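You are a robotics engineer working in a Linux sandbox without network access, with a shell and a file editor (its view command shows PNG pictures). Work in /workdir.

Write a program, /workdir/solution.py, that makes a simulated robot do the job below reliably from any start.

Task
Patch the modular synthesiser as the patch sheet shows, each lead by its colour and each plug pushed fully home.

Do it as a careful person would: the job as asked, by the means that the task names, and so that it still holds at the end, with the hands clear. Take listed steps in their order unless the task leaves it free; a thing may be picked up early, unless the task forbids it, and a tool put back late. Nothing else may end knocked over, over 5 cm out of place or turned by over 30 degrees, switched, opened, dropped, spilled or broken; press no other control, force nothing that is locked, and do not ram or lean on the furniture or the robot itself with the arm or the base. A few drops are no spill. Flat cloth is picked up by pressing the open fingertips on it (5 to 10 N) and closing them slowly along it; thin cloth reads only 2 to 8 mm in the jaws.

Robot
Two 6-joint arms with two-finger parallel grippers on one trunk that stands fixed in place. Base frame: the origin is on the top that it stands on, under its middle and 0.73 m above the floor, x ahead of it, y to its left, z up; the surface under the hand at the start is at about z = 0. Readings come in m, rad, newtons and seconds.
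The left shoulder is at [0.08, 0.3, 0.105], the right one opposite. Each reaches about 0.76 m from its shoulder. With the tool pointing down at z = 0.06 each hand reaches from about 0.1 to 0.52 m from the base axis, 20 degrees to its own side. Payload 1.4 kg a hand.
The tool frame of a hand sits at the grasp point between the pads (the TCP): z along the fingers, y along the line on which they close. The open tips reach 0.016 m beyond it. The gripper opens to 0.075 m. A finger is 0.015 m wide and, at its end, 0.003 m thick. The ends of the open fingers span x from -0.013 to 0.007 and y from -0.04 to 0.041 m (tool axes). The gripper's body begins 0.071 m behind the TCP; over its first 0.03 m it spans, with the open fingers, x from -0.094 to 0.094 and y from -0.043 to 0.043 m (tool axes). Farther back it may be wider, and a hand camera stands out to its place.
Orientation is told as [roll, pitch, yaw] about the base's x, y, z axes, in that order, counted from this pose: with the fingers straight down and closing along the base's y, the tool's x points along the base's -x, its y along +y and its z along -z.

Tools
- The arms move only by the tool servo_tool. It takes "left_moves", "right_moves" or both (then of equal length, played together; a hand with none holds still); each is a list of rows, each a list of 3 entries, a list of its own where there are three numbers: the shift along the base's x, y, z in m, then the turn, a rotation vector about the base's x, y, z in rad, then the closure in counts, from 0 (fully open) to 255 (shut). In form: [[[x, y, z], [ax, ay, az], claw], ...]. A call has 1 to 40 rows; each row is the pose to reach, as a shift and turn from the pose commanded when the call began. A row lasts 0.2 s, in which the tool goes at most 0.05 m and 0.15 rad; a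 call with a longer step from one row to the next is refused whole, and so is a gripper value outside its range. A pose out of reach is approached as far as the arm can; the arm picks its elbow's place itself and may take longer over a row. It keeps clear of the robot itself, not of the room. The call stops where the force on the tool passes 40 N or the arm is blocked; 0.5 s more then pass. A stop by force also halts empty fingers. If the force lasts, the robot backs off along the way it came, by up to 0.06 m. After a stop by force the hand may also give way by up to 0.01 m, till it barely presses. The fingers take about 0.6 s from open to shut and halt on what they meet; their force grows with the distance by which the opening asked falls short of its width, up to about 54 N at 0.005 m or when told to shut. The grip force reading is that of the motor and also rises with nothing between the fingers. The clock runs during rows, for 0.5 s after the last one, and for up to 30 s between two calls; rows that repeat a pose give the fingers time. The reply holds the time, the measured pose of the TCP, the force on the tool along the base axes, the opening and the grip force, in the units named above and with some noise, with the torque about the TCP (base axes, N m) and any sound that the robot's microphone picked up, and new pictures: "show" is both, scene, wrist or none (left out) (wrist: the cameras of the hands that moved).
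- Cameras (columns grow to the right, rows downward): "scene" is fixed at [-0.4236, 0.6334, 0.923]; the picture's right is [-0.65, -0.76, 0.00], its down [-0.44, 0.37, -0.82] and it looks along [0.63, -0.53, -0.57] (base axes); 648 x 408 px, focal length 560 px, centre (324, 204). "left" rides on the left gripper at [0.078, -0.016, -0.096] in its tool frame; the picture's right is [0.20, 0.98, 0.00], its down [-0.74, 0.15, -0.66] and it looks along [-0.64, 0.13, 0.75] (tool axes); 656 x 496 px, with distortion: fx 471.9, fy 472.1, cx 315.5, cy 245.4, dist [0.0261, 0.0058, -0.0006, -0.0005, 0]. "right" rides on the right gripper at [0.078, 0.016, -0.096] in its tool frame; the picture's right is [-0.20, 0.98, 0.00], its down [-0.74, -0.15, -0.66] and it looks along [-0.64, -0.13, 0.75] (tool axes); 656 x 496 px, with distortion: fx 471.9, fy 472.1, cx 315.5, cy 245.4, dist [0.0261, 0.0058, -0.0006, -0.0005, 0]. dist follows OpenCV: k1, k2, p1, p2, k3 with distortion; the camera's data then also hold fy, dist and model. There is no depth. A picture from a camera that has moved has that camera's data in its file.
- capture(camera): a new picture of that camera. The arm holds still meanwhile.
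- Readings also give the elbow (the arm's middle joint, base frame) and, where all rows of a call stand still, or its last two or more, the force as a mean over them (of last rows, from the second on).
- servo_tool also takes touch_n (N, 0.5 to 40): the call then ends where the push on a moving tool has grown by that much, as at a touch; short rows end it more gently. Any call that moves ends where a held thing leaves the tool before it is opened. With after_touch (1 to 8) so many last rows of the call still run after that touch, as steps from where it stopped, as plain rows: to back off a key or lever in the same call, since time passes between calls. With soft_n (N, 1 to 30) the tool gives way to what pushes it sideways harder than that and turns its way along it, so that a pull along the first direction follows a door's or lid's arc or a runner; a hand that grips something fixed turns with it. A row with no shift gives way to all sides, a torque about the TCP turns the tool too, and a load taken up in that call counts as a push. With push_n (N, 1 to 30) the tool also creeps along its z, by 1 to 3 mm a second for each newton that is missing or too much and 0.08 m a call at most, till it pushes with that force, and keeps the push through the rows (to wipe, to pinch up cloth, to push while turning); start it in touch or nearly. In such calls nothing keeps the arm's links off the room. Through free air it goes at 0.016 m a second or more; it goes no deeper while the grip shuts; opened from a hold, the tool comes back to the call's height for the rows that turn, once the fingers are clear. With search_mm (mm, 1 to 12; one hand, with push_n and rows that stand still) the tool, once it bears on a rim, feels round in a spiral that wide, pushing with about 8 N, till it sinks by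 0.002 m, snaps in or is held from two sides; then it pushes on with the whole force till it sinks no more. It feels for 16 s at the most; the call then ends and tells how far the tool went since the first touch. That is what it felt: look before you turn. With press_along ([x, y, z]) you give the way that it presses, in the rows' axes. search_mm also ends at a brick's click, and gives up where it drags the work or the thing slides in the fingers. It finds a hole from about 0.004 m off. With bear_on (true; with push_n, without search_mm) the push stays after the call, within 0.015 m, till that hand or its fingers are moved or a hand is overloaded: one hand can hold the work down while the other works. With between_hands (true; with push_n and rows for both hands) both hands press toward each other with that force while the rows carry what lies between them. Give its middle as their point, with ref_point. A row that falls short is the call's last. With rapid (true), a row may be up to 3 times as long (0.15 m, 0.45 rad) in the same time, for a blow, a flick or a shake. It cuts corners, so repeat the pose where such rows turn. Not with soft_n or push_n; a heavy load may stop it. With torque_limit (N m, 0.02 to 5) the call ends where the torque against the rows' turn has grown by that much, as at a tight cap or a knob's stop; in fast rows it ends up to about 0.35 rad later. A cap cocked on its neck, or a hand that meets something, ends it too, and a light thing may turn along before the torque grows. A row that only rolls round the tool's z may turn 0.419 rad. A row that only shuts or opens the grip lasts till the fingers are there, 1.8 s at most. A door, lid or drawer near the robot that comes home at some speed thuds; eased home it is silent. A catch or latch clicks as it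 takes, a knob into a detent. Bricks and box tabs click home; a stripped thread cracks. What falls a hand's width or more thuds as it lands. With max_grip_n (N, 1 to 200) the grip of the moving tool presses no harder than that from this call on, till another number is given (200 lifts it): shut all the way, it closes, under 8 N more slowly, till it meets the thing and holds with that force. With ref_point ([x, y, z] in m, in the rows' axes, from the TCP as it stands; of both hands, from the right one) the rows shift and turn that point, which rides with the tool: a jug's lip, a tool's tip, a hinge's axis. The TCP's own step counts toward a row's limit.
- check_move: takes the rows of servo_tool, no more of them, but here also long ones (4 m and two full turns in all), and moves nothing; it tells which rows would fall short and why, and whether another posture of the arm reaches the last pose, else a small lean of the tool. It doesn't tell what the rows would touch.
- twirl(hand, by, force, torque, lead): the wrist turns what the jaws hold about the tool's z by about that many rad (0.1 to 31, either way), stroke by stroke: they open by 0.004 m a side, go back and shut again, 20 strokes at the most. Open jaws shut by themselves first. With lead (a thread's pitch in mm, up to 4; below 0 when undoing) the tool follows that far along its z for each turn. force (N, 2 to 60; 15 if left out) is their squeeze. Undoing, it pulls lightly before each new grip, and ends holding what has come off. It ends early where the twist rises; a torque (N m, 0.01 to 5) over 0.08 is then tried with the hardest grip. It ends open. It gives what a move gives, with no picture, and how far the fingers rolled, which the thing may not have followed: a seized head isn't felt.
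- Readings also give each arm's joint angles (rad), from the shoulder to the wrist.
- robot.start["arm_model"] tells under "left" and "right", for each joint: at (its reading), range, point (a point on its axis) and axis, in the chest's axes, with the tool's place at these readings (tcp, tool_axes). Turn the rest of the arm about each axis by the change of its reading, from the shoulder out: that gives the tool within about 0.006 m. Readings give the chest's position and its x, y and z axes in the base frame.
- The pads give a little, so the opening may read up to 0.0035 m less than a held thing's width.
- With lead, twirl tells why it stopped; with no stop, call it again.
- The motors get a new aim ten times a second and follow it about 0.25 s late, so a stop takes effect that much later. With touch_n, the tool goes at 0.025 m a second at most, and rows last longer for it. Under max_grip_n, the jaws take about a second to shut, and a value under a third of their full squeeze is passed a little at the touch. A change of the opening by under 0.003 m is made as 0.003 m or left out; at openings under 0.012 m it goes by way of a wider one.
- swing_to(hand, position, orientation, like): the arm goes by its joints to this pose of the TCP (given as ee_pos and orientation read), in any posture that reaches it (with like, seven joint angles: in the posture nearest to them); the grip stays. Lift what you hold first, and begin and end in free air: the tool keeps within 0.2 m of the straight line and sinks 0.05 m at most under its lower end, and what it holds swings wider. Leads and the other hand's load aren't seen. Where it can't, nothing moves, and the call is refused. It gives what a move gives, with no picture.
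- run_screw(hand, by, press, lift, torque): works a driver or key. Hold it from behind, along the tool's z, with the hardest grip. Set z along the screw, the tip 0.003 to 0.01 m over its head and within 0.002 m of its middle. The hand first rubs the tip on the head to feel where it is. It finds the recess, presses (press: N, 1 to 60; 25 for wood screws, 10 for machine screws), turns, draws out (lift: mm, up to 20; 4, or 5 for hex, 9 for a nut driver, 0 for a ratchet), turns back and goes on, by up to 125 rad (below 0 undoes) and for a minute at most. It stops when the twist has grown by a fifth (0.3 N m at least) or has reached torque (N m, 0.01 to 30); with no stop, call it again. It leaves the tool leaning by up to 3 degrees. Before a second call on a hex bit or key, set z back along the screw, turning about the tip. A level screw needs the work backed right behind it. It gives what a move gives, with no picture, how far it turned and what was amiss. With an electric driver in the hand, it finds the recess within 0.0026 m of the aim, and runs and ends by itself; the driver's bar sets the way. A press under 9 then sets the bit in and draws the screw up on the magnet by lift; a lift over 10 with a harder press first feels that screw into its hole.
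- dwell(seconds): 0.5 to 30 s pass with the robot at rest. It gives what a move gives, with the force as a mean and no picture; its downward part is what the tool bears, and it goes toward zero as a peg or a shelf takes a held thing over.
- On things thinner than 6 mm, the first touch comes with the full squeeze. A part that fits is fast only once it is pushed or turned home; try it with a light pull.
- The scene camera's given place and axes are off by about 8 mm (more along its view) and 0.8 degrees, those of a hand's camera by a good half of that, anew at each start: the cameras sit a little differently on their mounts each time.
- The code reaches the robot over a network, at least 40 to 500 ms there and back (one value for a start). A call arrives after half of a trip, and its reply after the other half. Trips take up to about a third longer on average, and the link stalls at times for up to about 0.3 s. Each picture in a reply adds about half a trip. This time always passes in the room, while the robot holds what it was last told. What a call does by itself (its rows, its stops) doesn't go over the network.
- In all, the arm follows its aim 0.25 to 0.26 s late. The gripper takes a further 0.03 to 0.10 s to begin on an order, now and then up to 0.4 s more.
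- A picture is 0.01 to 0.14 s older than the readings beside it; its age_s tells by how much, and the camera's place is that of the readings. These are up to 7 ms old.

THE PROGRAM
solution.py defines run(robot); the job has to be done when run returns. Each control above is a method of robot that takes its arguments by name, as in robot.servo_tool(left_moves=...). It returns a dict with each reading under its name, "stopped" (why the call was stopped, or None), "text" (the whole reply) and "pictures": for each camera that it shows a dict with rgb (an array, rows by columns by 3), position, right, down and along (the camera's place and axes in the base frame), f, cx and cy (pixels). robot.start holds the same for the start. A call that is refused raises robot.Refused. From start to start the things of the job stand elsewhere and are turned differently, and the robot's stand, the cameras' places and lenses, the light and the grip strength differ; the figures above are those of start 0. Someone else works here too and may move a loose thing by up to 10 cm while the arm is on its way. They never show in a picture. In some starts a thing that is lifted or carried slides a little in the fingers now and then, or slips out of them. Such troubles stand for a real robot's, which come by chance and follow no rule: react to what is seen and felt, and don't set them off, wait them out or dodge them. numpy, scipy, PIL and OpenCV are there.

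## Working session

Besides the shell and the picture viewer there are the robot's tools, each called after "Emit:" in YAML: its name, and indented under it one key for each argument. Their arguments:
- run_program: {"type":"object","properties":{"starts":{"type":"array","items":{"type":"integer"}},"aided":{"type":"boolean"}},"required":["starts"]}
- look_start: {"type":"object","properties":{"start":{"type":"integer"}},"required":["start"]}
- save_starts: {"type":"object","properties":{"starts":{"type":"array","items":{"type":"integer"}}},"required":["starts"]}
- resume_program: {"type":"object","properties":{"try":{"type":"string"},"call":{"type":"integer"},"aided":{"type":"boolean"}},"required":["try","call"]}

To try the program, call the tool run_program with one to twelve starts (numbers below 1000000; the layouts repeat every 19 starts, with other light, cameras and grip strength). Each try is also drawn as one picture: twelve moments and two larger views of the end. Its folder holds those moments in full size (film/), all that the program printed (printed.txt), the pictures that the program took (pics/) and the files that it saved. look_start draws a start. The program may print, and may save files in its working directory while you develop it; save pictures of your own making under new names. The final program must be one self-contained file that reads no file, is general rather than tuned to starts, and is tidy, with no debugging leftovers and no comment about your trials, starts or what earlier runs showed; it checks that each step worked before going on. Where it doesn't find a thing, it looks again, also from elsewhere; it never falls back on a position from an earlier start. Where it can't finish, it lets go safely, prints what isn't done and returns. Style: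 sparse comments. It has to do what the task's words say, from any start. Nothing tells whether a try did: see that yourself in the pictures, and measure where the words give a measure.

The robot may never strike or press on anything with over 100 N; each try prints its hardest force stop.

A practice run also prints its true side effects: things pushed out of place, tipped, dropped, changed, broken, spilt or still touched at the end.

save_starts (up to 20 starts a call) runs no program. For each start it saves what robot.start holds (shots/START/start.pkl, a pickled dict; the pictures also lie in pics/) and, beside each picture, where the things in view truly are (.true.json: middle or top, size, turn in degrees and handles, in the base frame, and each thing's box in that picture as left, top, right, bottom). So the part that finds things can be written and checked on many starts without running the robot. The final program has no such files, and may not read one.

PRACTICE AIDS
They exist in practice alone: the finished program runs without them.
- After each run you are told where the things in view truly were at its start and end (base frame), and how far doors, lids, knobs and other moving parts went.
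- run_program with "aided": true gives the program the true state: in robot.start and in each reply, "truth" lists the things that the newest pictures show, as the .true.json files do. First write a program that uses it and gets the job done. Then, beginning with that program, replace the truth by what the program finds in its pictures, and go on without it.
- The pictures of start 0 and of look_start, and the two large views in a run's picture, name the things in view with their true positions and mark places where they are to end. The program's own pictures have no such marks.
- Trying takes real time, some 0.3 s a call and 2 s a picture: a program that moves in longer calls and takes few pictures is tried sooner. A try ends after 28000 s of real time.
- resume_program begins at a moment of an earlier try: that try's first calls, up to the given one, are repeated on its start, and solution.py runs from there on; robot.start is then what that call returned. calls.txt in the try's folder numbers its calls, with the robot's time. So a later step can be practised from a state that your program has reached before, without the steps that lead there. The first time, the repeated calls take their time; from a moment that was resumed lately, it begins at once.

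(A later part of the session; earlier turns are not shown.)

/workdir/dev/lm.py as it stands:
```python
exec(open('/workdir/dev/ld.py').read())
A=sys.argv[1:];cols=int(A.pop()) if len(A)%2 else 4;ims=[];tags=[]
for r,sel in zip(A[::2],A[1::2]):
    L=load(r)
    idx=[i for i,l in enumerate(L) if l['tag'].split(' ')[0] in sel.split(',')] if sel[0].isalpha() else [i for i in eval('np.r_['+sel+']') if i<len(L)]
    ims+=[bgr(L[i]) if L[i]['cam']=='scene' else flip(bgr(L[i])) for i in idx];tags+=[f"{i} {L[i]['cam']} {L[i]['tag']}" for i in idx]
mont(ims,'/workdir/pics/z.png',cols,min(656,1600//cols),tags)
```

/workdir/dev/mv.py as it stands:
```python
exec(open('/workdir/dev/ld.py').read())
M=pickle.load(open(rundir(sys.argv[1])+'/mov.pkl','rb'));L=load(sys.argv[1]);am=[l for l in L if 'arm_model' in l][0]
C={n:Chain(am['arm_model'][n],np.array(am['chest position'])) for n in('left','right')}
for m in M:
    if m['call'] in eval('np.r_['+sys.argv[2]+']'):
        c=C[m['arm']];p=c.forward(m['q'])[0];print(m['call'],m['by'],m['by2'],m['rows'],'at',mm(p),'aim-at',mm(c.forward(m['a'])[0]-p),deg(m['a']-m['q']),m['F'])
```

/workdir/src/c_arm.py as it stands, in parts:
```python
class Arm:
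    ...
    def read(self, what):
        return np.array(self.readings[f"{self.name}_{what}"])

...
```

Emit:
run_program:
  starts: [4,7,12,34,27,40]
  aided: true

```text
start 4: the program ran to its end; ended at 1538 s after 760 calls; force stops 0; side effects: none; picture: runs/031_start4/film.png
truly, at the start (base frame, m): red patch lead middle [0.476, 0.348, 0.003]; red patch plug middle [0.466, 0.246, 0.006], turned -174.0 degrees; red patch plug middle [0.508, 0.251, 0.006], turned -174.0 degrees; yellow patch lead middle [0.548, -0.384, 0.003]; yellow patch plug middle [0.545, -0.282, 0.006], turned 170.0 degrees; yellow patch plug middle [0.586, -0.289, 0.006], turned 170.0 degrees; blue patch lead middle [0.492, -0.397, 0.003]; blue patch plug middle [0.46, -0.3, 0.006], turned -173.0 degrees; blue patch plug middle [0.502, -0.295, 0.006], turned -173.0 degrees; green patch lead middle [0.386, 0.371, 0.003]; green patch plug middle [0.368, 0.27, 0.006], turned -178.0 degrees; green patch plug middle [0.41, 0.271, 0.006], turned -178.0 degrees; orange patch lead middle [0.391, -0.428, 0.003]; orange patch plug middle [0.38, -0.326, 0.006], turned 174.0 degrees; orange patch plug middle [0.422, -0.33, 0.006], turned 174.0 degrees; purple patch lead middle [0.586, 0.337, 0.003]
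truly, at the end (base frame, m): red patch lead middle [0.314, 0.045, 0.059]; red patch plug middle [0.254, 0.103, 0.063], turned 135.0 degrees; red patch plug middle [0.267, 0.0, 0.063], turned -177.0 degrees; yellow patch lead middle [0.242, -0.031, 0.082]; yellow patch plug middle [0.224, 0.047, 0.063], turned -22.0 degrees; yellow patch plug middle [0.274, -0.052, 0.063], turned -101.0 degrees; blue patch lead middle [0.288, -0.036, 0.105]; blue patch plug middle [0.237, -0.057, 0.063], turned -96.0 degrees; blue patch plug middle [0.28, -0.103, 0.063], turned -95.0 degrees; green patch lead middle [0.268, -0.074, 0.111]; green patch plug middle [0.23, -0.005, 0.063], turned -57.0 degrees; green patch plug middle [0.249, -0.16, 0.063], turned 22.0 degrees; orange patch lead middle [0.249, -0.175, 0.129]; orange patch plug middle [0.206, -0.113, 0.063], turned -139.0 degrees; orange patch plug middle [0.286, -0.155, 0.063], turned -136.0 degrees; purple patch lead middle [0.206, -0.056, 0.125]
12 seated; 6 fails

start 7: the program ran to its end; ended at 1159 s after 634 calls; force stops 0; side effects: none; picture: runs/031_start7/film.png
truly, at the start (base frame, m): red patch lead middle [0.463, 0.427, 0.003]; red patch plug middle [0.466, 0.325, 0.006], turned -166.0 degrees; red patch plug middle [0.506, 0.335, 0.006], turned -166.0 degrees; yellow patch lead middle [0.545, -0.344, 0.006]; yellow patch plug middle [0.57, -0.239, 0.006], turned 158.0 degrees; yellow patch plug middle [0.609, -0.269, 0.006], turned 156.0 degrees; blue patch lead middle [0.525, -0.341, 0.003]; blue patch plug middle [0.456, -0.271, 0.006], turned -150.0 degrees; blue patch plug middle [0.495, -0.237, 0.006], turned -158.0 degrees; green patch lead middle [0.364, 0.437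, 0.003]; green patch plug middle [0.37, 0.335, 0.006], turned -165.0 degrees; green patch plug middle [0.41, 0.346, 0.006], turned -165.0 degrees; orange patch lead middle [0.398, -0.29, 0.003]; orange patch plug middle [0.385, -0.188, 0.006], turned 175.0 degrees; orange patch plug middle [0.427, -0.191, 0.006], turned 175.0 degrees; purple patch lead middle [0.532, 0.505, 0.003]
truly, at the end (base frame, m): red patch lead middle [0.314, 0.163, 0.074]; red patch plug middle [0.298, 0.098, 0.063], turned 2.0 degrees; red patch plug middle [0.293, 0.202, 0.063], turned 140.0 degrees; yellow patch lead middle [0.32, 0.096, 0.081]; yellow patch plug middle [0.258, 0.148, 0.063], turned -48.0 degrees; yellow patch plug middle [0.3, 0.046, 0.063], turned -62.0 degrees; blue patch lead middle [0.296, -0.016, 0.108]; blue patch plug middle [0.303, -0.005, 0.063], turned -109.0 degrees; blue patch plug middle [0.263, 0.045, 0.063], turned -168.0 degrees; green patch lead middle [0.296, 0.024, 0.105]; green patch plug middle [0.261, 0.097, 0.063], turned -43.0 degrees; green patch plug middle [0.269, -0.059, 0.063], turned 20.0 degrees; orange patch lead middle [0.4, -0.29, 0.003]; orange patch plug middle [0.389, -0.188, 0.006], turned 177.0 degrees; orange patch plug middle [0.427, -0.191, 0.006], turned 175.0 degrees; purple patch lead middle [0.537, 0.505, 0.003]
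truly, parts that move: cooler swing button slides from 0 (shut) to 1 (open) mm: -0 at the start, -0 to -0 on the way, -0 at the end; cooler cool button slides from 0 (shut) to 1 (open) mm: -0 at the start, -0 to -0 on the way, -0 at the end; cooler speed button slides from 0 (shut) to 1 (open) mm: -0 at the start, -0 to -0 on the way, -0 at the end; cooler power button slides from 0 (shut) to 1 (open) mm: -0 at the start, -0 to -0 on the way, -0 at the end; sixth cooler louvre turns from 0 (shut) to 35 (open) degrees: 0 at the start, 0 to 0 on the way, 0 at the end
Not done: 2 plug(s) of the purple lead.
Not done: 2 plug(s) of the orange lead.
8 seated; 8 fails
gave up {0: 'red', 5: 'red', 3: 'yellow', 7: 'yellow', 10: 'blue', 8: 'blue', 14: 'green', 6: 'green'}

start 12: the program ran to its end; ended at 937 s after 569 calls; force stops 1, the hardest at 40 N; side effects: none; picture: runs/031_start12/film.png
truly, at the start (base frame, m): red patch lead middle [0.56, 0.393, 0.003]; red patch plug middle [0.524, 0.297, 0.006], turned 172.0 degrees; red patch plug middle [0.566, 0.291, 0.006], turned 172.0 degrees; yellow patch lead middle [0.62, -0.351, 0.003]; yellow patch plug middle [0.594, -0.252, 0.006], turned -177.0 degrees; yellow patch plug middle [0.636, -0.25, 0.006], turned -177.0 degrees; blue patch lead middle [0.544, -0.332, 0.003]; blue patch plug middle [0.516, -0.233, 0.006], turned -176.0 degrees; blue patch plug middle [0.558, -0.23, 0.006], turned -176.0 degrees; green patch lead middle [0.442, 0.404, 0.003]; green patch plug middle [0.419, 0.304, 0.006], turned 179.0 degrees; green patch plug middle [0.461, 0.304, 0.006], turned 179.0 degrees; orange patch lead middle [0.475, -0.361, 0.003]; orange patch plug middle [0.441, -0.265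, 0.006], turned -172.0 degrees; orange patch plug middle [0.482, -0.259, 0.006], turned -172.0 degrees; purple patch lead middle [0.627, 0.445, 0.003]
truly, at the end (base frame, m): red patch lead middle [0.371, 0.06, 0.093]; red patch plug middle [0.331, 0.035, 0.063], turned 92.0 degrees; yellow patch lead middle [0.358, 0.028, 0.093]; yellow patch plug middle [0.297, 0.088, 0.063], turned -159.0 degrees; yellow patch plug middle [0.328, -0.017, 0.063], turned -89.0 degrees; blue patch lead middle [0.306, 0.008, 0.102]; blue patch plug middle [0.291, -0.015, 0.063], turned -92.0 degrees; blue patch plug middle [0.326, -0.069, 0.063], turned -135.0 degrees; green patch lead middle [0.321, -0.045, 0.098]; green patch plug middle [0.293, 0.037, 0.07], turned 43.0 degrees; green patch plug middle [0.286, -0.119, 0.063], turned 4.0 degrees; orange patch lead middle [0.475, -0.361, 0.003]; orange patch plug middle [0.441, -0.265, 0.006], turned -172.0 degrees; orange patch plug middle [0.482, -0.259, 0.006], turned -172.0 degrees; purple patch lead middle [0.627, 0.445, 0.003]; purple patch plug middle [0.607, 0.345, 0.006], turned 180.0 degrees
truly, parts that move: seventh cooler louvre turns from 0 (shut) to 35 (open) degrees: 0 at the start, 0 to 0 on the way, 0 at the end
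Not done: 2 plug(s) of the purple lead.
Not done: 1 plug(s) of the green lead.
Not done: 2 plug(s) of the orange lead.
7 seated; 8 fails
gave up {0: 'red', 5: 'red', 3: 'yellow', 7: 'yellow', 10: 'blue', 8: 'blue', 14: 'green'}

start 34: the program ran to its end; ended at 831 s after 508 calls; force stops 0; side effects: none; picture: runs/031_start34/film.png
truly, at the start (base frame, m): red patch lead middle [0.455, 0.444, 0.004]; red patch plug middle [0.452, 0.347, 0.006], turned -12.0 degrees; red patch plug middle [0.472, 0.348, 0.008], turned 19.0 degrees; yellow patch lead middle [0.532, -0.352, 0.003]; yellow patch plug middle [0.495, -0.256, 0.006], turned -170.0 degrees; yellow patch plug middle [0.536, -0.249, 0.006], turned -170.0 degrees; blue patch lead middle [0.422, -0.342, 0.003]; blue patch plug middle [0.407, -0.241, 0.006], turned 177.0 degrees; blue patch plug middle [0.448, -0.243, 0.006], turned 177.0 degrees; green patch lead middle [0.355, 0.423, 0.003]; green patch plug middle [0.328, 0.325, 0.006], turned 176.0 degrees; green patch plug middle [0.368, 0.321, 0.006], turned 179.0 degrees; orange patch lead middle [0.331, -0.382, 0.003]; orange patch plug middle [0.32, -0.28, 0.006], turned 173.0 degrees; orange patch plug middle [0.361, -0.285, 0.006], turned 175.0 degrees; purple patch lead middle [0.539, 0.398, 0.003]
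truly, at the end (base frame, m): red patch lead middle [0.298, 0.082, 0.078]; red patch plug middle [0.247, 0.041, 0.063], turned -133.0 degrees; red patch plug middle [0.258, 0.145, 0.063], turned 158.0 degrees; yellow patch lead middle [0.22, 0.021, 0.084]; yellow patch plug middle [0.216, 0.097, 0.063], turned 6.0 degrees; yellow patch plug middle [0.242, -0.01, 0.063], turned -78.0 degrees; blue patch lead middle [0.2, -0.046, 0.087]; blue patch plug middle [0.236, -0.062, 0.063], turned -118.0 degrees; blue patch plug middle [0.205, -0.006, 0.063], turned -81.0 degrees; green patch lead middle [0.265, -0.075, 0.083]; green patch plug middle [0.288, 0.068, 0.102], turned -1.0 degrees; green patch plug middle [0.194, -0.11, 0.063], turned 0.0 degrees; orange patch lead middle [0.336, -0.381, 0.003]; orange patch plug middle [0.34, -0.279, 0.006], turned 169.0 degrees; orange patch plug middle [0.362, -0.285, 0.006], turned 176.0 degrees; purple patch lead middle [0.539, 0.398, 0.003]
truly, parts that move: cooler swing button slides from 0 (shut) to 1 (open) mm: -0 at the start, -0 to -0 on the way, -0 at the end; cooler cool button slides from 0 (shut) to 1 (open) mm: -0 at the start, -0 to -0 on the way, -0 at the end; cooler speed button slides from 0 (shut) to 1 (open) mm: -0 at the start, -0 to -0 on the way, -0 at the end
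Not done: 2 plug(s) of the purple lead.
Not done: 1 plug(s) of the green lead.
Not done: 2 plug(s) of the orange lead.
7 seated; 8 fails
gave up {0: 'red', 5: 'red', 3: 'yellow', 7: 'yellow', 10: 'blue', 8: 'blue', 14: 'green'}

start 27: the program ran to its end; ended at 1098 s after 556 calls; force stops 0; side effects: synth green lead is still touched; picture: runs/031_start27/film.png
truly, at the start (base frame, m): red patch lead middle [0.584, 0.445, 0.005]; red patch plug middle [0.565, 0.344, 0.006], turned 179.0 degrees; red patch plug middle [0.608, 0.345, 0.006], turned -177.0 degrees; yellow patch lead middle [0.703, -0.379, 0.003]; yellow patch plug middle [0.665, -0.283, 0.006], turned -170.0 degrees; yellow patch plug middle [0.707, -0.276, 0.006], turned -170.0 degrees; blue patch lead middle [0.587, -0.363, 0.003]; blue patch plug middle [0.583, -0.261, 0.006], turned 171.0 degrees; blue patch plug middle [0.625, -0.267, 0.006], turned 171.0 degrees; green patch lead middle [0.548, 0.423, 0.003]; orange patch lead middle [0.473, -0.345, 0.003]; orange patch plug middle [0.489, -0.244, 0.006], turned 159.0 degrees; orange patch plug middle [0.528, -0.258, 0.006], turned 159.0 degrees; purple patch lead middle [0.66, 0.441, 0.003]; purple patch plug middle [0.652, 0.339, 0.006], turned -173.0 degrees; purple patch plug middle [0.693, 0.345, 0.006], turned -173.0 degrees
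truly, at the end (base frame, m): red patch lead middle [0.429, 0.086, 0.091]; red patch plug middle [0.382, 0.053, 0.063], turned 94.0 degrees; red patch plug middle [0.395, 0.156, 0.063], turned 154.0 degrees; yellow patch lead middle [0.416, 0.067, 0.1]; yellow patch plug middle [0.376, 0.002, 0.063], turned -70.0 degrees; yellow patch plug middle [0.352, 0.109, 0.063], turned -20.0 degrees; blue patch lead middle [0.375, 0.028, 0.104]; blue patch plug middle [0.339, 0.006, 0.063], turned -80.0 degrees; blue patch plug middle [0.37, -0.05, 0.063], turned -140.0 degrees; green patch lead middle [0.303, -0.234, 0.132]; green patch plug middle [0.255, -0.347, 0.136], turned 1.0 degrees; green patch plug middle [0.326, -0.098, 0.063], turned -1.0 degrees; orange patch lead middle [0.473, -0.345, 0.003]; orange patch plug middle [0.489, -0.244, 0.006], turned 159.0 degrees; orange patch plug middle [0.528, -0.258, 0.006], turned 158.0 degrees; purple patch lead middle [0.66, 0.441, 0.003]
truly, parts that move: cooler swing button slides from 0 (shut) to 1 (open) mm: -0 at the start, -0 to -0 on the way, -0 at the end
Not done: 2 plug(s) of the purple lead.
Not done: 1 plug(s) of the green lead.
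Not done: 2 plug(s) of the orange lead.
7 seated; 8 fails
gave up {0: 'red', 5: 'red', 3: 'yellow', 7: 'yellow', 10: 'blue', 8: 'blue', 14: 'green'}

start 40: the program ran to its end; ended at 921 s after 579 calls; force stops 0; side effects: none; picture: runs/031_start40/film.png
truly, at the start (base frame, m): red patch lead middle [0.421, 0.352, 0.003]; red patch plug middle [0.402, 0.251, 0.006], turned -179.0 degrees; red patch plug middle [0.444, 0.252, 0.006], turned -179.0 degrees; yellow patch lead middle [0.534, -0.461, 0.003]; yellow patch plug middle [0.496, -0.366, 0.006], turned -170.0 degrees; yellow patch plug middle [0.537, -0.359, 0.006], turned -170.0 degrees; blue patch lead middle [0.453, -0.415, 0.003]; blue patch plug middle [0.41, -0.322, 0.006], turned -167.0 degrees; blue patch plug middle [0.451, -0.312, 0.006], turned -167.0 degrees; green patch lead middle [0.329, 0.35, 0.003]; green patch plug middle [0.326, 0.247, 0.006], turned -170.0 degrees; green patch plug middle [0.367, 0.255, 0.006], turned -170.0 degrees; orange patch lead middle [0.353, -0.389, 0.003]; orange patch plug middle [0.332, -0.289, 0.006], turned 180.0 degrees; orange patch plug middle [0.374, -0.289, 0.006], turned -180.0 degrees; purple patch lead middle [0.558, 0.387, 0.003]
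truly, at the end (base frame, m): red patch lead middle [0.273, 0.051, 0.102]; yellow patch lead middle [0.196, -0.022, 0.085]; yellow patch plug middle [0.19, 0.055, 0.064], turned -60.0 degrees; blue patch lead middle [0.224, -0.031, 0.099]; blue patch plug middle [0.184, -0.048, 0.063], turned -59.0 degrees; blue patch plug middle [0.218, -0.102, 0.063], turned -131.0 degrees; green patch lead middle [0.216, -0.217, 0.093]; green patch plug middle [0.178, -0.152, 0.063], turned 22.0 degrees; orange patch lead middle [0.356, -0.388, 0.003]; orange patch plug middle [0.34, -0.286, 0.006], turned -180.0 degrees; orange patch plug middle [0.374, -0.289, 0.006], turned -180.0 degrees; purple patch lead middle [0.558, 0.387, 0.003]; cooler swing button middle [0.277, -0.669, 0.03], slid to -0.0 (shut 0.0, open 0.001); cooler cool button middle [0.248, -0.7, 0.03], slid to -0.0 (shut 0.0, open 0.001); cooler speed button middle [0.218, -0.731, 0.03], slid to -0.0 (shut 0.0, open 0.001); cooler power button middle [0.189, -0.763, 0.03], slid to -0.0 (shut 0.0, open 0.001)
truly, parts that move: cooler swing button slides from 0 (shut) to 1 (open) mm: -0 at the start, -0 to -0 on the way, -0 at the end; cooler cool button slides from 0 (shut) to 1 (open) mm: -0 at the start, -0 to -0 on the way, -0 at the end; cooler speed button slides from 0 (shut) to 1 (open) mm: -0 at the start, -0 to -0 on the way, -0 at the end; cooler power button slides from 0 (shut) to 1 (open) mm: -0 at the start, -0 to -0 on the way, -0 at the end
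Not done: 2 plug(s) of the purple lead.
Not done: 1 plug(s) of the green lead.
Not done: 2 plug(s) of the orange lead.
7 seated; 8 fails
gave up {0: 'red', 5: 'red', 3: 'yellow', 7: 'yellow', 10: 'blue', 8: 'blue', 14: 'green'}
```

```bash
cd /workdir; F=1 python3 dev/s.py 031 | cut -c1-200
```

```text
== 031_start12 7 seated; 8 fails
87 red p32 f H60-none R2 FAIL
133 yellow p48 f H60/2 l l g9.9 (-4,24,67° t58) W <left the tool> RS (-17,1,56° s18) R1 FAIL
195 yellow p67 f7 H60/3 l l l retreat R2 FAIL
399 green p127 f f R2 FAIL
406 green p130 f H60/6 H-75-none R0 FAIL
414 green p134 f H92/5 H76/8 l l retreat R0 FAIL
431 green p140 unplug g10.6 <pop> (-1,16,30° t28) I14az-50.... @1.0 v-2 v-2.... @1.1 v-4 P0 snap OK
488 green p153 f H60/1 l g10.6 (-1,17,64° t60) W <left the tool> RS (-17,3,40° s18) R0 FAIL
508 green p160 f f H76/2 l g10.6 (0,16,72° t75) W (-6,22,37° t38) I6az-20... @0.6 v-0 v-0. @1.6 v-0 v-0.. @1.1 v-4 P28 R2 FAIL
== 031_start27 7 seated; 8 fails
125 yellow p44 f H68/3 l l g9.1 (-1,22,61° t67) W <left the tool> RS (14,18,56° s21) R1 FAIL
195 yellow p62 f f f H76-none R3 FAIL
294 blue p93 f H76/2 l g10.6 (0,11,59° t64) W (-10,22,78° t40) W <left the tool> RS (-16,0,56° s19) R3 FAIL
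404 green p127 f6 H92-none R2 FAIL
422 green p135 f5 H84-none R0 FAIL
437 green p142 f9 R1 FAIL
454 green p150 unplug g10.6 <pop> (-2,16,30° t28) I14az-50.... @0.9 v-4 P0 snap OK
498 green p157 f H76/2 l g10.3 (-0,20,72° t72) W (-4,23,31° t32) I6az-10..... @0.2 v-3 v-9 P28 pull R1 FAIL
546 green p172 f f f R2 FAIL
== 031_start34 7 seated; 8 fails
47 red p22 f H76/1 H84/2 l g0.0 R0 FAIL
62 red p27 f H76/1 H68/1 l g9.4 (-4,22,61° t67) W (-5,21,34° t34) R1 FAIL
214 yellow p73 f9 R1 FAIL
229 yellow p80 f9 R0 FAIL
243 yellow p87 f9 R1 FAIL
257 yellow p94 unplug g11.0 <pop> (-2,13,30° t28) I3az40.... @0.9 v-4 P15 snap OK
385 blue p126 f H60/1 l g8.8 (-6,18,60° t58) W <left the tool> RS (-14,-1,39° s19) R2 FAIL
477 green p154 f9 R1 FAIL
492 green p161 f9 R0 FAIL
== 031_start4 12 seated; 6 fails
160 yellow p55 f f H60/4 l l retreat R2 FAIL
178 yellow p61 f H68/4 l l l <leant 5 N> <leant 5 N> l retreat R0 FAIL
200 yellow p68 f5 H-90/12 H-75-none R0 FAIL
216 yellow p76 unplug g10.7 <pop> pull (1,11,28° t28) I3az39... @0.6 v1 v1.. @1.7 v-4 P15 snap OK
426 green p134 f9 R2 FAIL
445 green p143 f11 R1 FAIL
467 green p154 f9 R1 FAIL
483 green p162 unplug g10.7 <pop> (-2,16,31° t28) I14az-49... @2.5 v-5 P0 snap OK
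712 orange p229 f H68/1 H68/1 l g10.6 (-3,19,59° t59) W (-6,21,35° t34) I13az79.... @0.9 v-4 P15 snap OK i i i i
== 031_start40 7 seated; 8 fails
168 yellow p58 f8 R2 FAIL
185 yellow p66 f5 H32/3 R0 FAIL
197 yellow p72 f f f R0 FAIL
205 yellow p76 unplug g10.9 <pop> (-5,20,31° t28) I3az-1.... @0.7 v-3 v-3.. @0.7 v-4 P21 snap OK
266 yellow p87 f H46/0 H60/1 H32/0 l g10.2 (-5,22,74° t45) W <left the tool> RS (-12,8,105° s21) R1 FAIL
290 yellow p96 f H76/1 l g10.5 (-3,18,75° t74) W (1,12,36° t42 s28) I7az9... @0.9 v2 v2... @0.7 v-3 v-6 P28 (-5,18,39° t40) I7az-19.... stir.. @0.9 v-4 P15 snap OK
406 blue p134 f9 R6 FAIL
420 blue p141 f8 TRAVEL f f R0 FAIL
434 blue p147 TRAVEL f9 R0 FAIL
446 blue p154 unplug g10.9 <pop> (-3,12,30° t28) I10az-29.... @0.9 v-4 P15 snap OK
568 green p184 f f f R1 FAIL
== 031_start7 8 seated; 8 fails
89 red p34 f H76/5 H84/4 l g10.5 (1,16,82° t83) W (-6,24,35° t32) I5az30.... @0.7 v-5 P28 R1 FAIL
246 yellow p75 f7 H46/2 l l g10.2 (-2,19,43° t51) W <left the tool> RS (-8,8,109° s18) R0 FAIL
278 yellow p87 f H60/0 l l l l l? g9.9 (-3,15,81° t55 s25) <left the tool thud> RS TRAVEL W-nofind R1 W (-9,7,108° s18) R0 FAIL
468 green p146 f7 H22-none R3 FAIL
483 green p153 f f H46/4 H22/4 l? g0.0 R0 FAIL
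500 green p159 f H60-none R0 FAIL
506 green p162 unplug g10.5 <pop> (-2,15,30° t27) I14az-40..... @0.8 v-5 P21 snap OK
601 purple p187 f H84/2 l retreat R2 FAIL
620 purple p191 f H76/2 l retreat R0 FAIL
```

```bash
cd /workdir && cat > dev/p2.py <<'EOF'
# where the loose plug is after each first plug
import sys,glob,re,numpy as np
for d in sorted(glob.glob(f'/workdir/runs/{sys.argv[1]}*')):
    txt=open(d+'/notes.txt').read();n=lambda b:[float(x) for x in re.findall(r'-?\d+\.?\d*',b)]
    px,py,_,yaw=n(txt.split('] panel')[1].split('\n')[0])[:4];o=[]
    for part in txt.split('CHECKPOINT')[1:]:
        if '] OK' not in part: continue
        ins=re.findall(r'\[(\d+) c\d+ t\d+\] insert (\w+) (\d+) az (\S+)',part)[-1];T=[n(l.split('true')[1]) for l in part.split('press')[-1].split('\n') if ' true [' in l]
        k=re.findall(r'\[(\d+) c\d+ t\d+\] OK',part)[0]
        if int(ins[2]) in eval(sys.argv[2]):
            T=[t for t in T if abs(t[2]-0.063)>0.0015]
            z=(complex(T[0][0]*1e3-px,T[0][1]*1e3-py)*np.exp(-1j*np.radians(yaw))) if T else 0
            o.append(f"{ins[2]}az{float(ins[3]):.0f}p{k}:"+(f"({z.real:.0f},{z.imag:.0f},{T[0][2]*1e3:.0f})" if T else '?'))
    print(d[-7:],*o)
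EOF
python3 dev/p2.py 031 "(0,3,10,14,4,12)"; python3 dev/lm.py 031_start34 64:74 031_start4 133,136 4
```

```text
start12 0az50p31:(31,287,9) 3az70p66:(-49,41,58) 10az-30p104:(-23,-228,9) 14az-80p126:(-17,-36,58) 14az-50p152:(74,-298,6)
start27 0az60p32:(8,275,9) 3az70p61:(-88,152,20) 10az-40p92:(11,-263,9) 14az-80p126:? 14az-50p156:?
start34 0az50p47:(-31,209,7) 3az100p72:? 3az40p100:(40,266,7) 10az-30p125:(119,-306,6) 14az-80p153:(59,56,102)
_start4 0az49p30:(151,328,6) 3az80p54:(119,32,9) 3az39p85:(62,252,7) 10az-19p110:(26,-250,9) 14az-61p133:(25,47,71) 14az-49p167:(13,-291,6) 4az-11p199:? 12az-29p228:(-17,-221,13)
start40 0az30p32:(34,289,9) 3az81p57:(91,63,31) 3az-1p86:(-4,202,18) 10az-29p133:(-39,-237,9) 10az-29p160:(72,-266,9) 14az-81p183:(84,-124,26)
_start7 0az60p33:? 3az80p74:(-92,75,26) 10az-29p122:(84,-316,8) 14az-71p145:? 14az-40p169:(-5,-297,6)
```

View /workdir/pics/z.png

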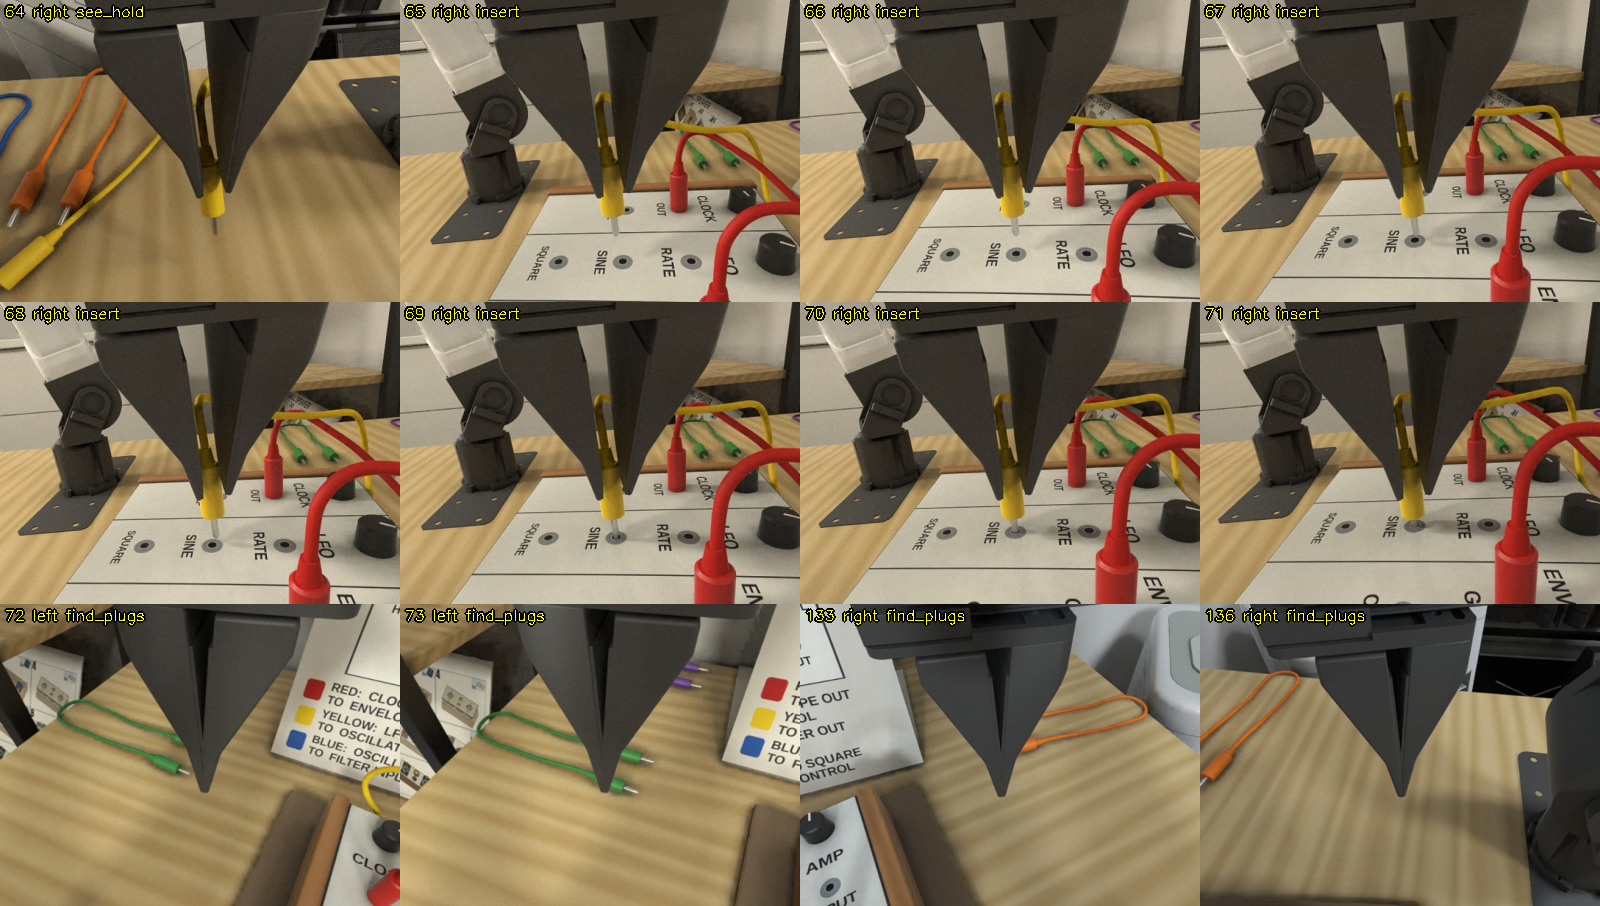

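```bash
cd /workdir && for r in 7 12 27 40 4; do echo == $r; grep -B5 -A7 "press 0 " runs/031_start$r/notes.txt | grep -v "true\|CHECK\|OK\|landed" | sed 's/ t[0-9]*\]/]/; s/shift.*\] \[\(.*\)\] \[.*/ F \1/' | cut -c1-90 | awk '{printf "%s |", $0} END {print ""}' | sed 's/\[[0-9]* c[0-9]*\] *press/P/g; s/  */ /g'; done
```

```text
== 7
[32 c78] off [-0.6 -1.3 -3.2] DOWN tilt 0.4 F 0.1 0.5 4. |[33 c80] off [-0.6 -1.2 -7.3] DOWN tilt 0.5 F -0.8 0.9 10.3 |P 15 [ 0.2 0.7 14.3] |P 21 [ 0.7 0.4 18.6] |P 0 [-1.3 1.5 0.3] |[33 c86] said ['heard: snap'] |P 21 [-0.2 2.6 15.9] |[34 c91] find red [273.3 308.8 0. ] True [(array([337.2, 326.2, 11.5]), np.float64(25.4 | [280.3 292.5 5.8]] |-- |[44 c117] off [ 1. -0.1 2.5] tilt 0.1 F 0.2 -2.5 0.7 |[45 c120] off [ 0.9 0.6 -4.8] DOWN tilt 0.3 F 2.4 -0.3 5.3 |P 15 [ 1.1 0.3 11.8] |P 21 [ 1. 1.9 18.5] |P 0 [0.7 0.8 0.7] |P 21 [ 0.4 -1.9 14.4] |P 26 [-0.2 0.9 23.6] |P 28 [ 0.5 2.4 25.5] |[47 c134] refind [ 0.8 -0.7 -2.2] |[47 c134] FAIL real 340.4 cpu 32.09 |-- |[61 c192] off [ 0.8 -0.5 4.3] tilt 0.5 F -1.3 1.8 -1. |[62 c195] off [ 1.2 0.6 -5. ] DOWN tilt 0.6 F 2. -2.9 6.4 |P 15 [-0.4 0.6 11.8] |P 21 [ 0.6 0.7 20.1] |P 0 [0.5 4. 1.2] |[62 c201] said ['heard: snap'] |P 21 [ 0.7 2.8 16.2] |[63 c207] find yellow [ 589. -278.3 5.8] True [(array([ 589.2, -277.2, 5.8]), np.fl |-- |[144 c456] off [ 0.7 -0.3 4.5] tilt 0.7 F -3.4 3.5 -1.6 |[145 c459] off [ 0.3 0.3 -4. ] DOWN tilt 0.8 F -0.3 0. 3.3 |P 15 [ 1. -1.6 12.2] |P 21 [-1.3 0.2 17.8] |P 0 [-1.2 1.3 0.4] |[145 c465] said ['heard: snap'] |P 21 [-0.7 -0.5 16.5] |[146 c471] find green [ 294.3 -171.6 0. ] True [] [[361.8 45.8 5.8] | [356.9 51.5 5.8] |-- |[168 c540] off [0.6 0.1 3.5] tilt 0.6 F -1.6 -2.7 -2. |[169 c543] off [ 0.3 0.1 -4.6] DOWN tilt 0.8 F -1.1 -4.4 3.2 |P 15 [ 1.3 1.7 12.6] |P 21 [-0.1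 -2.2 19. ] |P 0 [-0.1 0.6 1.7] |P 21 [ 0. -1.3 18.8] |[169 c550] said ['heard: snap'] |P 26 [ 0.3 -0.6 23.4] |
== 12
[151 c476] off [-0.1 -0.6 2.6] tilt 0.7 F 0.8 2.1 1.2 |[152 c479] off [ 0.2 0.2 -3.9] DOWN tilt 0.5 F -0.8 0.5 4. |P 15 [ 0.5 -0.8 11.9] |P 21 [-0.4 -1.2 19.1] |P 0 [3.8 3.2 4.4] |[152 c485] said ['heard: snap'] |P 21 [-0.3 -2.4 16.3] |[153 c490] find green [ 305.6 -231.1 0. ] True [(array([ 357.5, -292. , 9.1]), np.fl |-- |[176 c550] off [-0.5 0.6 3.4] tilt 0.4 F 0.8 4.9 1.7 |[177 c553] off [ 1.9 -1. -4.1] DOWN tilt 0.1 F 0.3 -1. 4. |P 15 [ 1.1 -1.7 12.8] |P 21 [ 0.3 0.3 20.3] |P 0 [0.6 1.4 1.7] |P 21 [-0.1 1.3 15.1] |P 26 [-0.8 -2.4 23.6] |P 28 [-0.5 -2.7 25.2] |[179 c567] refind [ 1.5 -1. -2.4] |[179 c567] FAIL real 1555 cpu 133.7 |
== 27
[31 c79] off [ 0.4 -0.6 3.2] tilt 0.2 F -0.7 -0.7 -2. |[32 c82] off [ 0.4 0.7 -4.8] DOWN tilt 0.5 F -4.6 4.1 2.1 |P 15 [-1.8 2.5 10.1] |P 21 [-1.4 1.2 18.6] |P 0 [-1.4 1.7 0.7] |[32 c88] said ['heard: snap'] |P 21 [ 0.4 1.3 17.3] |[33 c93] find red [379.6 278.4 0. ] True [(array([366.3, 316.5, 7.5]), np.float64(145. |-- |[155 c486] off [0.1 0.4 4.4] tilt 0.3 F -3.1 -2.8 -0.8 |[156 c489] off [ 0.8 -0.6 -4.4] DOWN tilt 0.4 F 0.9 0.2 3.8 |P 15 [ 2.2 1.8 12.9] |P 21 [ 1.4 -0.8 19.1] |P 0 [1.8 1.6 2.6] |[156 c495] said ['heard: snap'] |P 21 [-1.1 -2.4 17.4] |[157 c500] find green [ 337.4 -199.4 0. ] True [(array([ 388.3, -209. , 6.7]), np.fl |[158 c502] hover x cost 2.212 76 [ 0.23 -0.34 -0.91] (array([ 62.3, -240.9, -46.2]), arr |-- |[168 c529] off [-0.2 -0. -3.4] DOWN tilt 2.3 F -0.8 -3.1 5.8 |[169 c531] off [-0.2 -0. -8.6] DOWN tilt 2.4 F 0.8 0.1 11.3 |P 15 [ 1.7 3.4 16.3] |P 21 [-0.5 -0.6 18.7] |P 0 [1.6 2.9 2.3] |P 21 [-0.2 -3.4 16.8] |P 26 [ 1.1 2. 24. ] |P 28 [ 0.8 0.6 27.2] |[170 c543] pull 10 |[171 c546] refind [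 1.2 -0.2 -0.8] |[171 c546] FAIL real 1587 cpu 136.2 |
== 40
[85 c253] off [-0.8 0.3 2.7] tilt 0.5 F -0.9 -0.7 0.7 |[86 c256] off [ 0.8 0.3 -4.5] DOWN tilt 0.8 F -0.4 -2.5 4.2 |P 15 [ 1.5 -1.9 12.8] |P 21 [ 1.7 -0.8 18.8] |P 0 [0.1 2.5 0. ] |P 21 [ 0.9 -1. 15.1] |[86 c263] said ['heard: snap'] |P 26 [ 1. -1.1 21.9] |-- |[110 c328] off [-1.2 -0.6 -2.7] DOWN tilt 0.6 F -0.1 -0.9 5.4 |[111 c330] off [-1.5 -0.6 -5.6] DOWN tilt 0.4 F 0. -2.2 14.5 |P 15 [ 0.7 -1.6 16.5] |P 21 [ 0. 1.1 20.2] |P 0 [-0.3 1.1 2.2] |P 21 [ 0.4 -1.6 21. ] |P 26 [ 1.3 1.6 23.7] |P 28 [ 0.1 2.1 25.7] |[113 c345] insert yellow 7 az -19.2 tip [12.1 0.6 38.8] |[114 c346] off [-0.3 -0.5 29.7] tilt 1.2 F -1.7 0.6 2.2 |
== 4
[29 c71] off [-0.2 -0.3 4.3] tilt 0.4 F -0.2 -0.1 0.1 |[30 c74] off [ 1. 0.8 -5.4] DOWN tilt 0.4 F -0.6 2. 3.3 |P 15 [-0.2 2.5 9.7] |P 21 [ 0.1 2.7 17.3] |P 0 [-0.3 -1.7 2.2] |[30 c80] said ['heard: snap'] |P 21 [-0.7 3. 17. ] |[31 c85] find red [270. 206.4 0. ] True [(array([332.4, 327.1, 8.2]), np.float64(54.6 |-- |[109 c339] off [-0.6 0.4 -3.5] DOWN tilt 1.2 F 0.8 -0.6 3.3 |[110 c341] off [-0.6 0.3 -7.7] DOWN tilt 1.5 F 0.9 -1. 8.9 |P 15 [ 2.4 -0.2 14. ] |P 21 [ 0.8 1.2 19.2] |P 0 [-0.3 -1.1 0. ] |[110 c347] said ['heard: snap'] |P 21 [ 3.5 -0.3 17.2] |[111 c352] find blue [ 296.2 -269.7 0. ] True [(array([ 317. , -265.6, 9.1]), np.flo |-- |[166 c513] off [-0.7 0.1 2.1] tilt 0.5 F -0.3 -0.6 0.5 |[167 c516] off [ 0.8 -1.2 -4.9] DOWN tilt 1.1 F -0.4 -0.4 3.3 |P 15 [ 2. 1.3 12.1] |P 21 [ 0.9 -1. 19.2] |P 0 [-1.3 -4. 0.3] |[167 c522] said ['heard: snap'] |P 21 [ 1. -1.5 15.7] |[168 c527] find green [ 296. -267.4 0. ] True [(array([ 307.3, -305.1, 11.3]), np.fl |-- |[179 c555] off [0.6 0.1 4.3] tilt 0.4 F -0.8 -4.1 -2.9 |[180 c558] off [ 0.8 -0.5 -4.8] DOWN tilt 0.5 F 0.8 1.2 5. |P 15 [ 1.2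 2.5 12.9] |P 21 [ 0.3 -2.7 17.6] |P 0 [ 0.1 -2. 1.5] |[180 c564] said ['heard: snap'] |P 21 [ 0.4 -1.2 16.9] |[181 c570] find purple [539.9 261.3 5.8] True [(array([583.8, 255.8, 5.8]), np.float64 |-- |[227 c700] off [0.3 0.4 3.4] tilt 1.1 F 0. -3.1 -1. |[228 c703] off [ 0.8 -0.7 -4.5] DOWN tilt 1.2 F 0.6 0.5 2.8 |P 15 [ 2. -0.9 9.8] |P 21 [ 1.1 1.5 18.5] |P 0 [-0.3 0.5 2. ] |[228 c709] said ['heard: snap'] |P 21 [ 0.3 0.6 16.4] |[229 c714] find orange [ 296. -267.4 0. ] True [(array([ 267.6, -243.7, 18.2]), np.f |
```

```bash
cd /workdir && for r in 7 12 27 40; do grep -A2 "press 28" runs/031_start$r/notes.txt | grep true; done; python3 dev/s.py 031 029 | grep -o "([-0-9]*,[0-9]*,[0-9]*°[^)]*) I[0-9]*az[-0-9]*[^P]*P[0-9]*" | sed 's/\.\.*//g; s/ @.* P/ P/' | awk '{k=$NF; $NF=""; a[k]=a[k] $0 "|"} END {for (k in a) print k, a[k]}' | sed 's/ t[0-9]*//g; s/ I/ /g'; python3 dev/lm.py 031_start7 44,45 031_start12 176,177 031_start27 168,169 031_start40 110,111 4; python3 dev/mv.py 031_start7 118:131 | cut -c1-150
```

```text
[46 c130 t226]       true [0.299, 0.099, 0.069] 26 2 [0.044, 0.094]
[178 c563 t927]       true [0.295, 0.036, 0.07] 43 3 [0.044, 0.095]
[170 c541 t1069]       true [0.346, 0.058, 0.066] 7 1 [0.041, 0.091]
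[112 c340 t542]       true [0.223, -0.051, 0.07] 112 5 [0.044, 0.095]
[113 c344 t549] hold [-4.8  0.7 18.1] [39.1 -0.3] 33.5 [1. 1. 1. 0. 0.] 0.0109 true 40.0
P21 (-5,20,31°) 3az-1 |(-2,15,30°) 14az-40 |(-5,23,34°) 0az30 |(-4,20,32°) 5az30 |(-3,21,32°) 6az9 stir |(-5,18,26°) 7az1 |
P15 (-5,22,33°) 0az50 |(-3,20,30°) 5az30 |(-7,15,35°) 3az70 |(-5,23,35°) 7az30 |(-2,20,28°) 10az-30 |(-8,18,38°) 8az-30 |(-4,20,30°) 14az-80 |(-4,22,33°) 5az30 |(-6,18,35°) 3az70 |(-5,18,34°) 7az30 |(-5,25,31°) 10az-40 |(-6,23,33°) 8az-30 |(-4,23,31°) 14az-80 |(-6,19,36°) 5az30 |(-2,13,30°) 3az40 |(-5,22,35°) 7az20 |(-5,20,34°) 8az-20 |(-6,19,33°) 14az-80 |(-6,18,36°) 5az29 |(-4,24,32°) 3az80 |(1,11,28°) 3az39 |(-5,18,34°) 7az20 |(-7,16,40°) 8az-30 |(-5,20,32°) 14az-61 |(-6,24,35°) 4az-11 |(-6,15,36°) 11az9 |(-6,21,35°) 13az79 |(-5,24,32°) 0az30 |(-1,28,16°) 5az30 |(-7,15,40°) 3az81 |(-5,18,39°) 7az-19 stir |(-4,21,30°) 10az-29 |(-3,12,30°) 10az-29 |(-4,18,32°) 8az-0 |(-5,21,32°) 14az-81 |(-3,22,32°) 3az80 |(-6,22,35°) 7az30 |(-6,18,38°) 10az-29 |(-1,20,34°) 8az-20 |(-4,16,33°) 6az-9 |(-5,18,35°) 5az30 |(-5,21,35°) 6az30 |(-1,24,26°) 14az11 |(-3,25,30° s28) 7az-9 |(-1,26,26°) 3az10 |(-4,24,30°) 10az-29 |(-7,20,38°) 8az-30 |(-2,24,29°) 0az30 |(-2,16,30°) 6az29 |(-8,15,39°) 14az9 |(-6,18,36° s29) 6az20 |(-4,18,28°) 14az-0 |(-4,22,30°) 7az-10 |(-4,21,30°) 3az-10 |(-5,22,29°) 10az-30 |(-4,20,30°) 0az30 |(-6,18,35°) 5az20 |(-4,21,30°) 6az20 |(-6,19,34°) 14az-10 |(-2,12,29° s26) 7az-30 |(-2,22,30°) 3az-10 |(-4,20,32°) 10az-29 |(-5,19,36°) 8az30 stir |(-5,21,33°) 0az30 |(-6,14,34°) 5az29 |(-4,20,31°) 6az30 |(-7,11,41°) 14az10 |(-2,20,25°) 7az-19 |(0,13,28°) 7az-30 |(-4,21,29°) 10az-30 |(-6,17,35°) 8az-20 |(-3,22,32°) 4az30 |(-6,18,36°) 11az20 |(-4,19,27°) 13az70 |
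P0 (-1,16,30°) 14az-50 |(-4,23,33°) 0az60 |(-2,16,30°) 14az-50 |(-2,29,27°) 0az50 |(-3,24,29°) 3az100 |(-4,21,29°) 10az-30 |(-4,23,29°) 0az49 |(-4,20,32°) 10az-19 |(-2,16,31°) 14az-49 |(-5,19,32°) 6az-20 |(-5,22,34°) 12az-29 |(-4,20,32°) 0az60 |(-6,19,32°) 5az30 |(-5,22,33°) 14az-71 |
P28 (-6,22,37°) 6az-20 |(-4,23,31°) 6az-10 |(1,12,36° s28) 7az9 |(-6,24,35°) 5az30 |(-4,23,32°) 6az29 |(-7,22,38°) 8az10 |
118 creep insert 3 at [282.9  89.   88.4] aim-at [-0.8  1.  -2.6] [-0.   0.3  0.3  0.  -0.1  0.2] [ 0.5 -2.5  3.1]
119 insert plug_in 3 at [281.9  88.8  87.3] aim-at [ -9.4   1.8 -10.8] [-0.1  0.9  0.9  0.5 -2.5 -0.1] [ 2.4 -0.3  5.3]
121 press insert 4 at [281.   88.6  82.4] aim-at [-26.5   4.8 -26.7] [ 0.   2.4  2.4  1.2 -6.5 -0.1] [ 1.1  0.3 11.8]
122 press insert 3 at [280.3  88.4  80.1] aim-at [-37.4   6.6 -39.8] [-0.1  3.9  3.6  1.  -9.3 -0.1] [ 1.   1.9 18.5]
123 press insert 8 at [283.   88.9  82.5] aim-at [-2.7 -0.6 -2.5] [ 0.1  0.3  0.1  0.2 -0.8 -0.1] [0.7 0.8 0.7]
124 grip press 3 at [282.7  88.6  82.5] aim-at [-2.4 -0.3 -2.5] [-0.   0.4 -0.   0.3 -0.8 -0.1] [0.5 0.7 0.9]
125 grip press 3 at [280.3  87.7  81.8] aim-at [-0.   0.7 -1.7] [-0.1  0.3  0.   0.1 -0.1 -0.1] [0.6 0.5 0.8]
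126 press insert 8 at [267.4  87.   66.2] aim-at [-25.5   7.5 -26.6] [-0.   2.5  2.9  0.6 -5.7  0.1] [ 0.4 -1.9 14.4]
127 press insert 3 at [265.4  87.4  63.2] aim-at [-36.6   4.7 -42.8] [-0.1  4.7  4.1 -1.  -9.5  0.3] [-0.2  0.9 23.6]
128 press insert 1 at [264.4  87.4  60.8] aim-at [-39.4   4.3 -45.9] [ -0.1   5.    4.7  -1.6 -10.3   0.6] [ 0.5  2.4 25.5]
129 press insert 5 at [268.   86.8  67.6] aim-at [-3.5  0.6 -2.8] [ 0.   0.6 -0.2  0.7 -0.9 -0.1] [-1.6  2.1  1.9]
```

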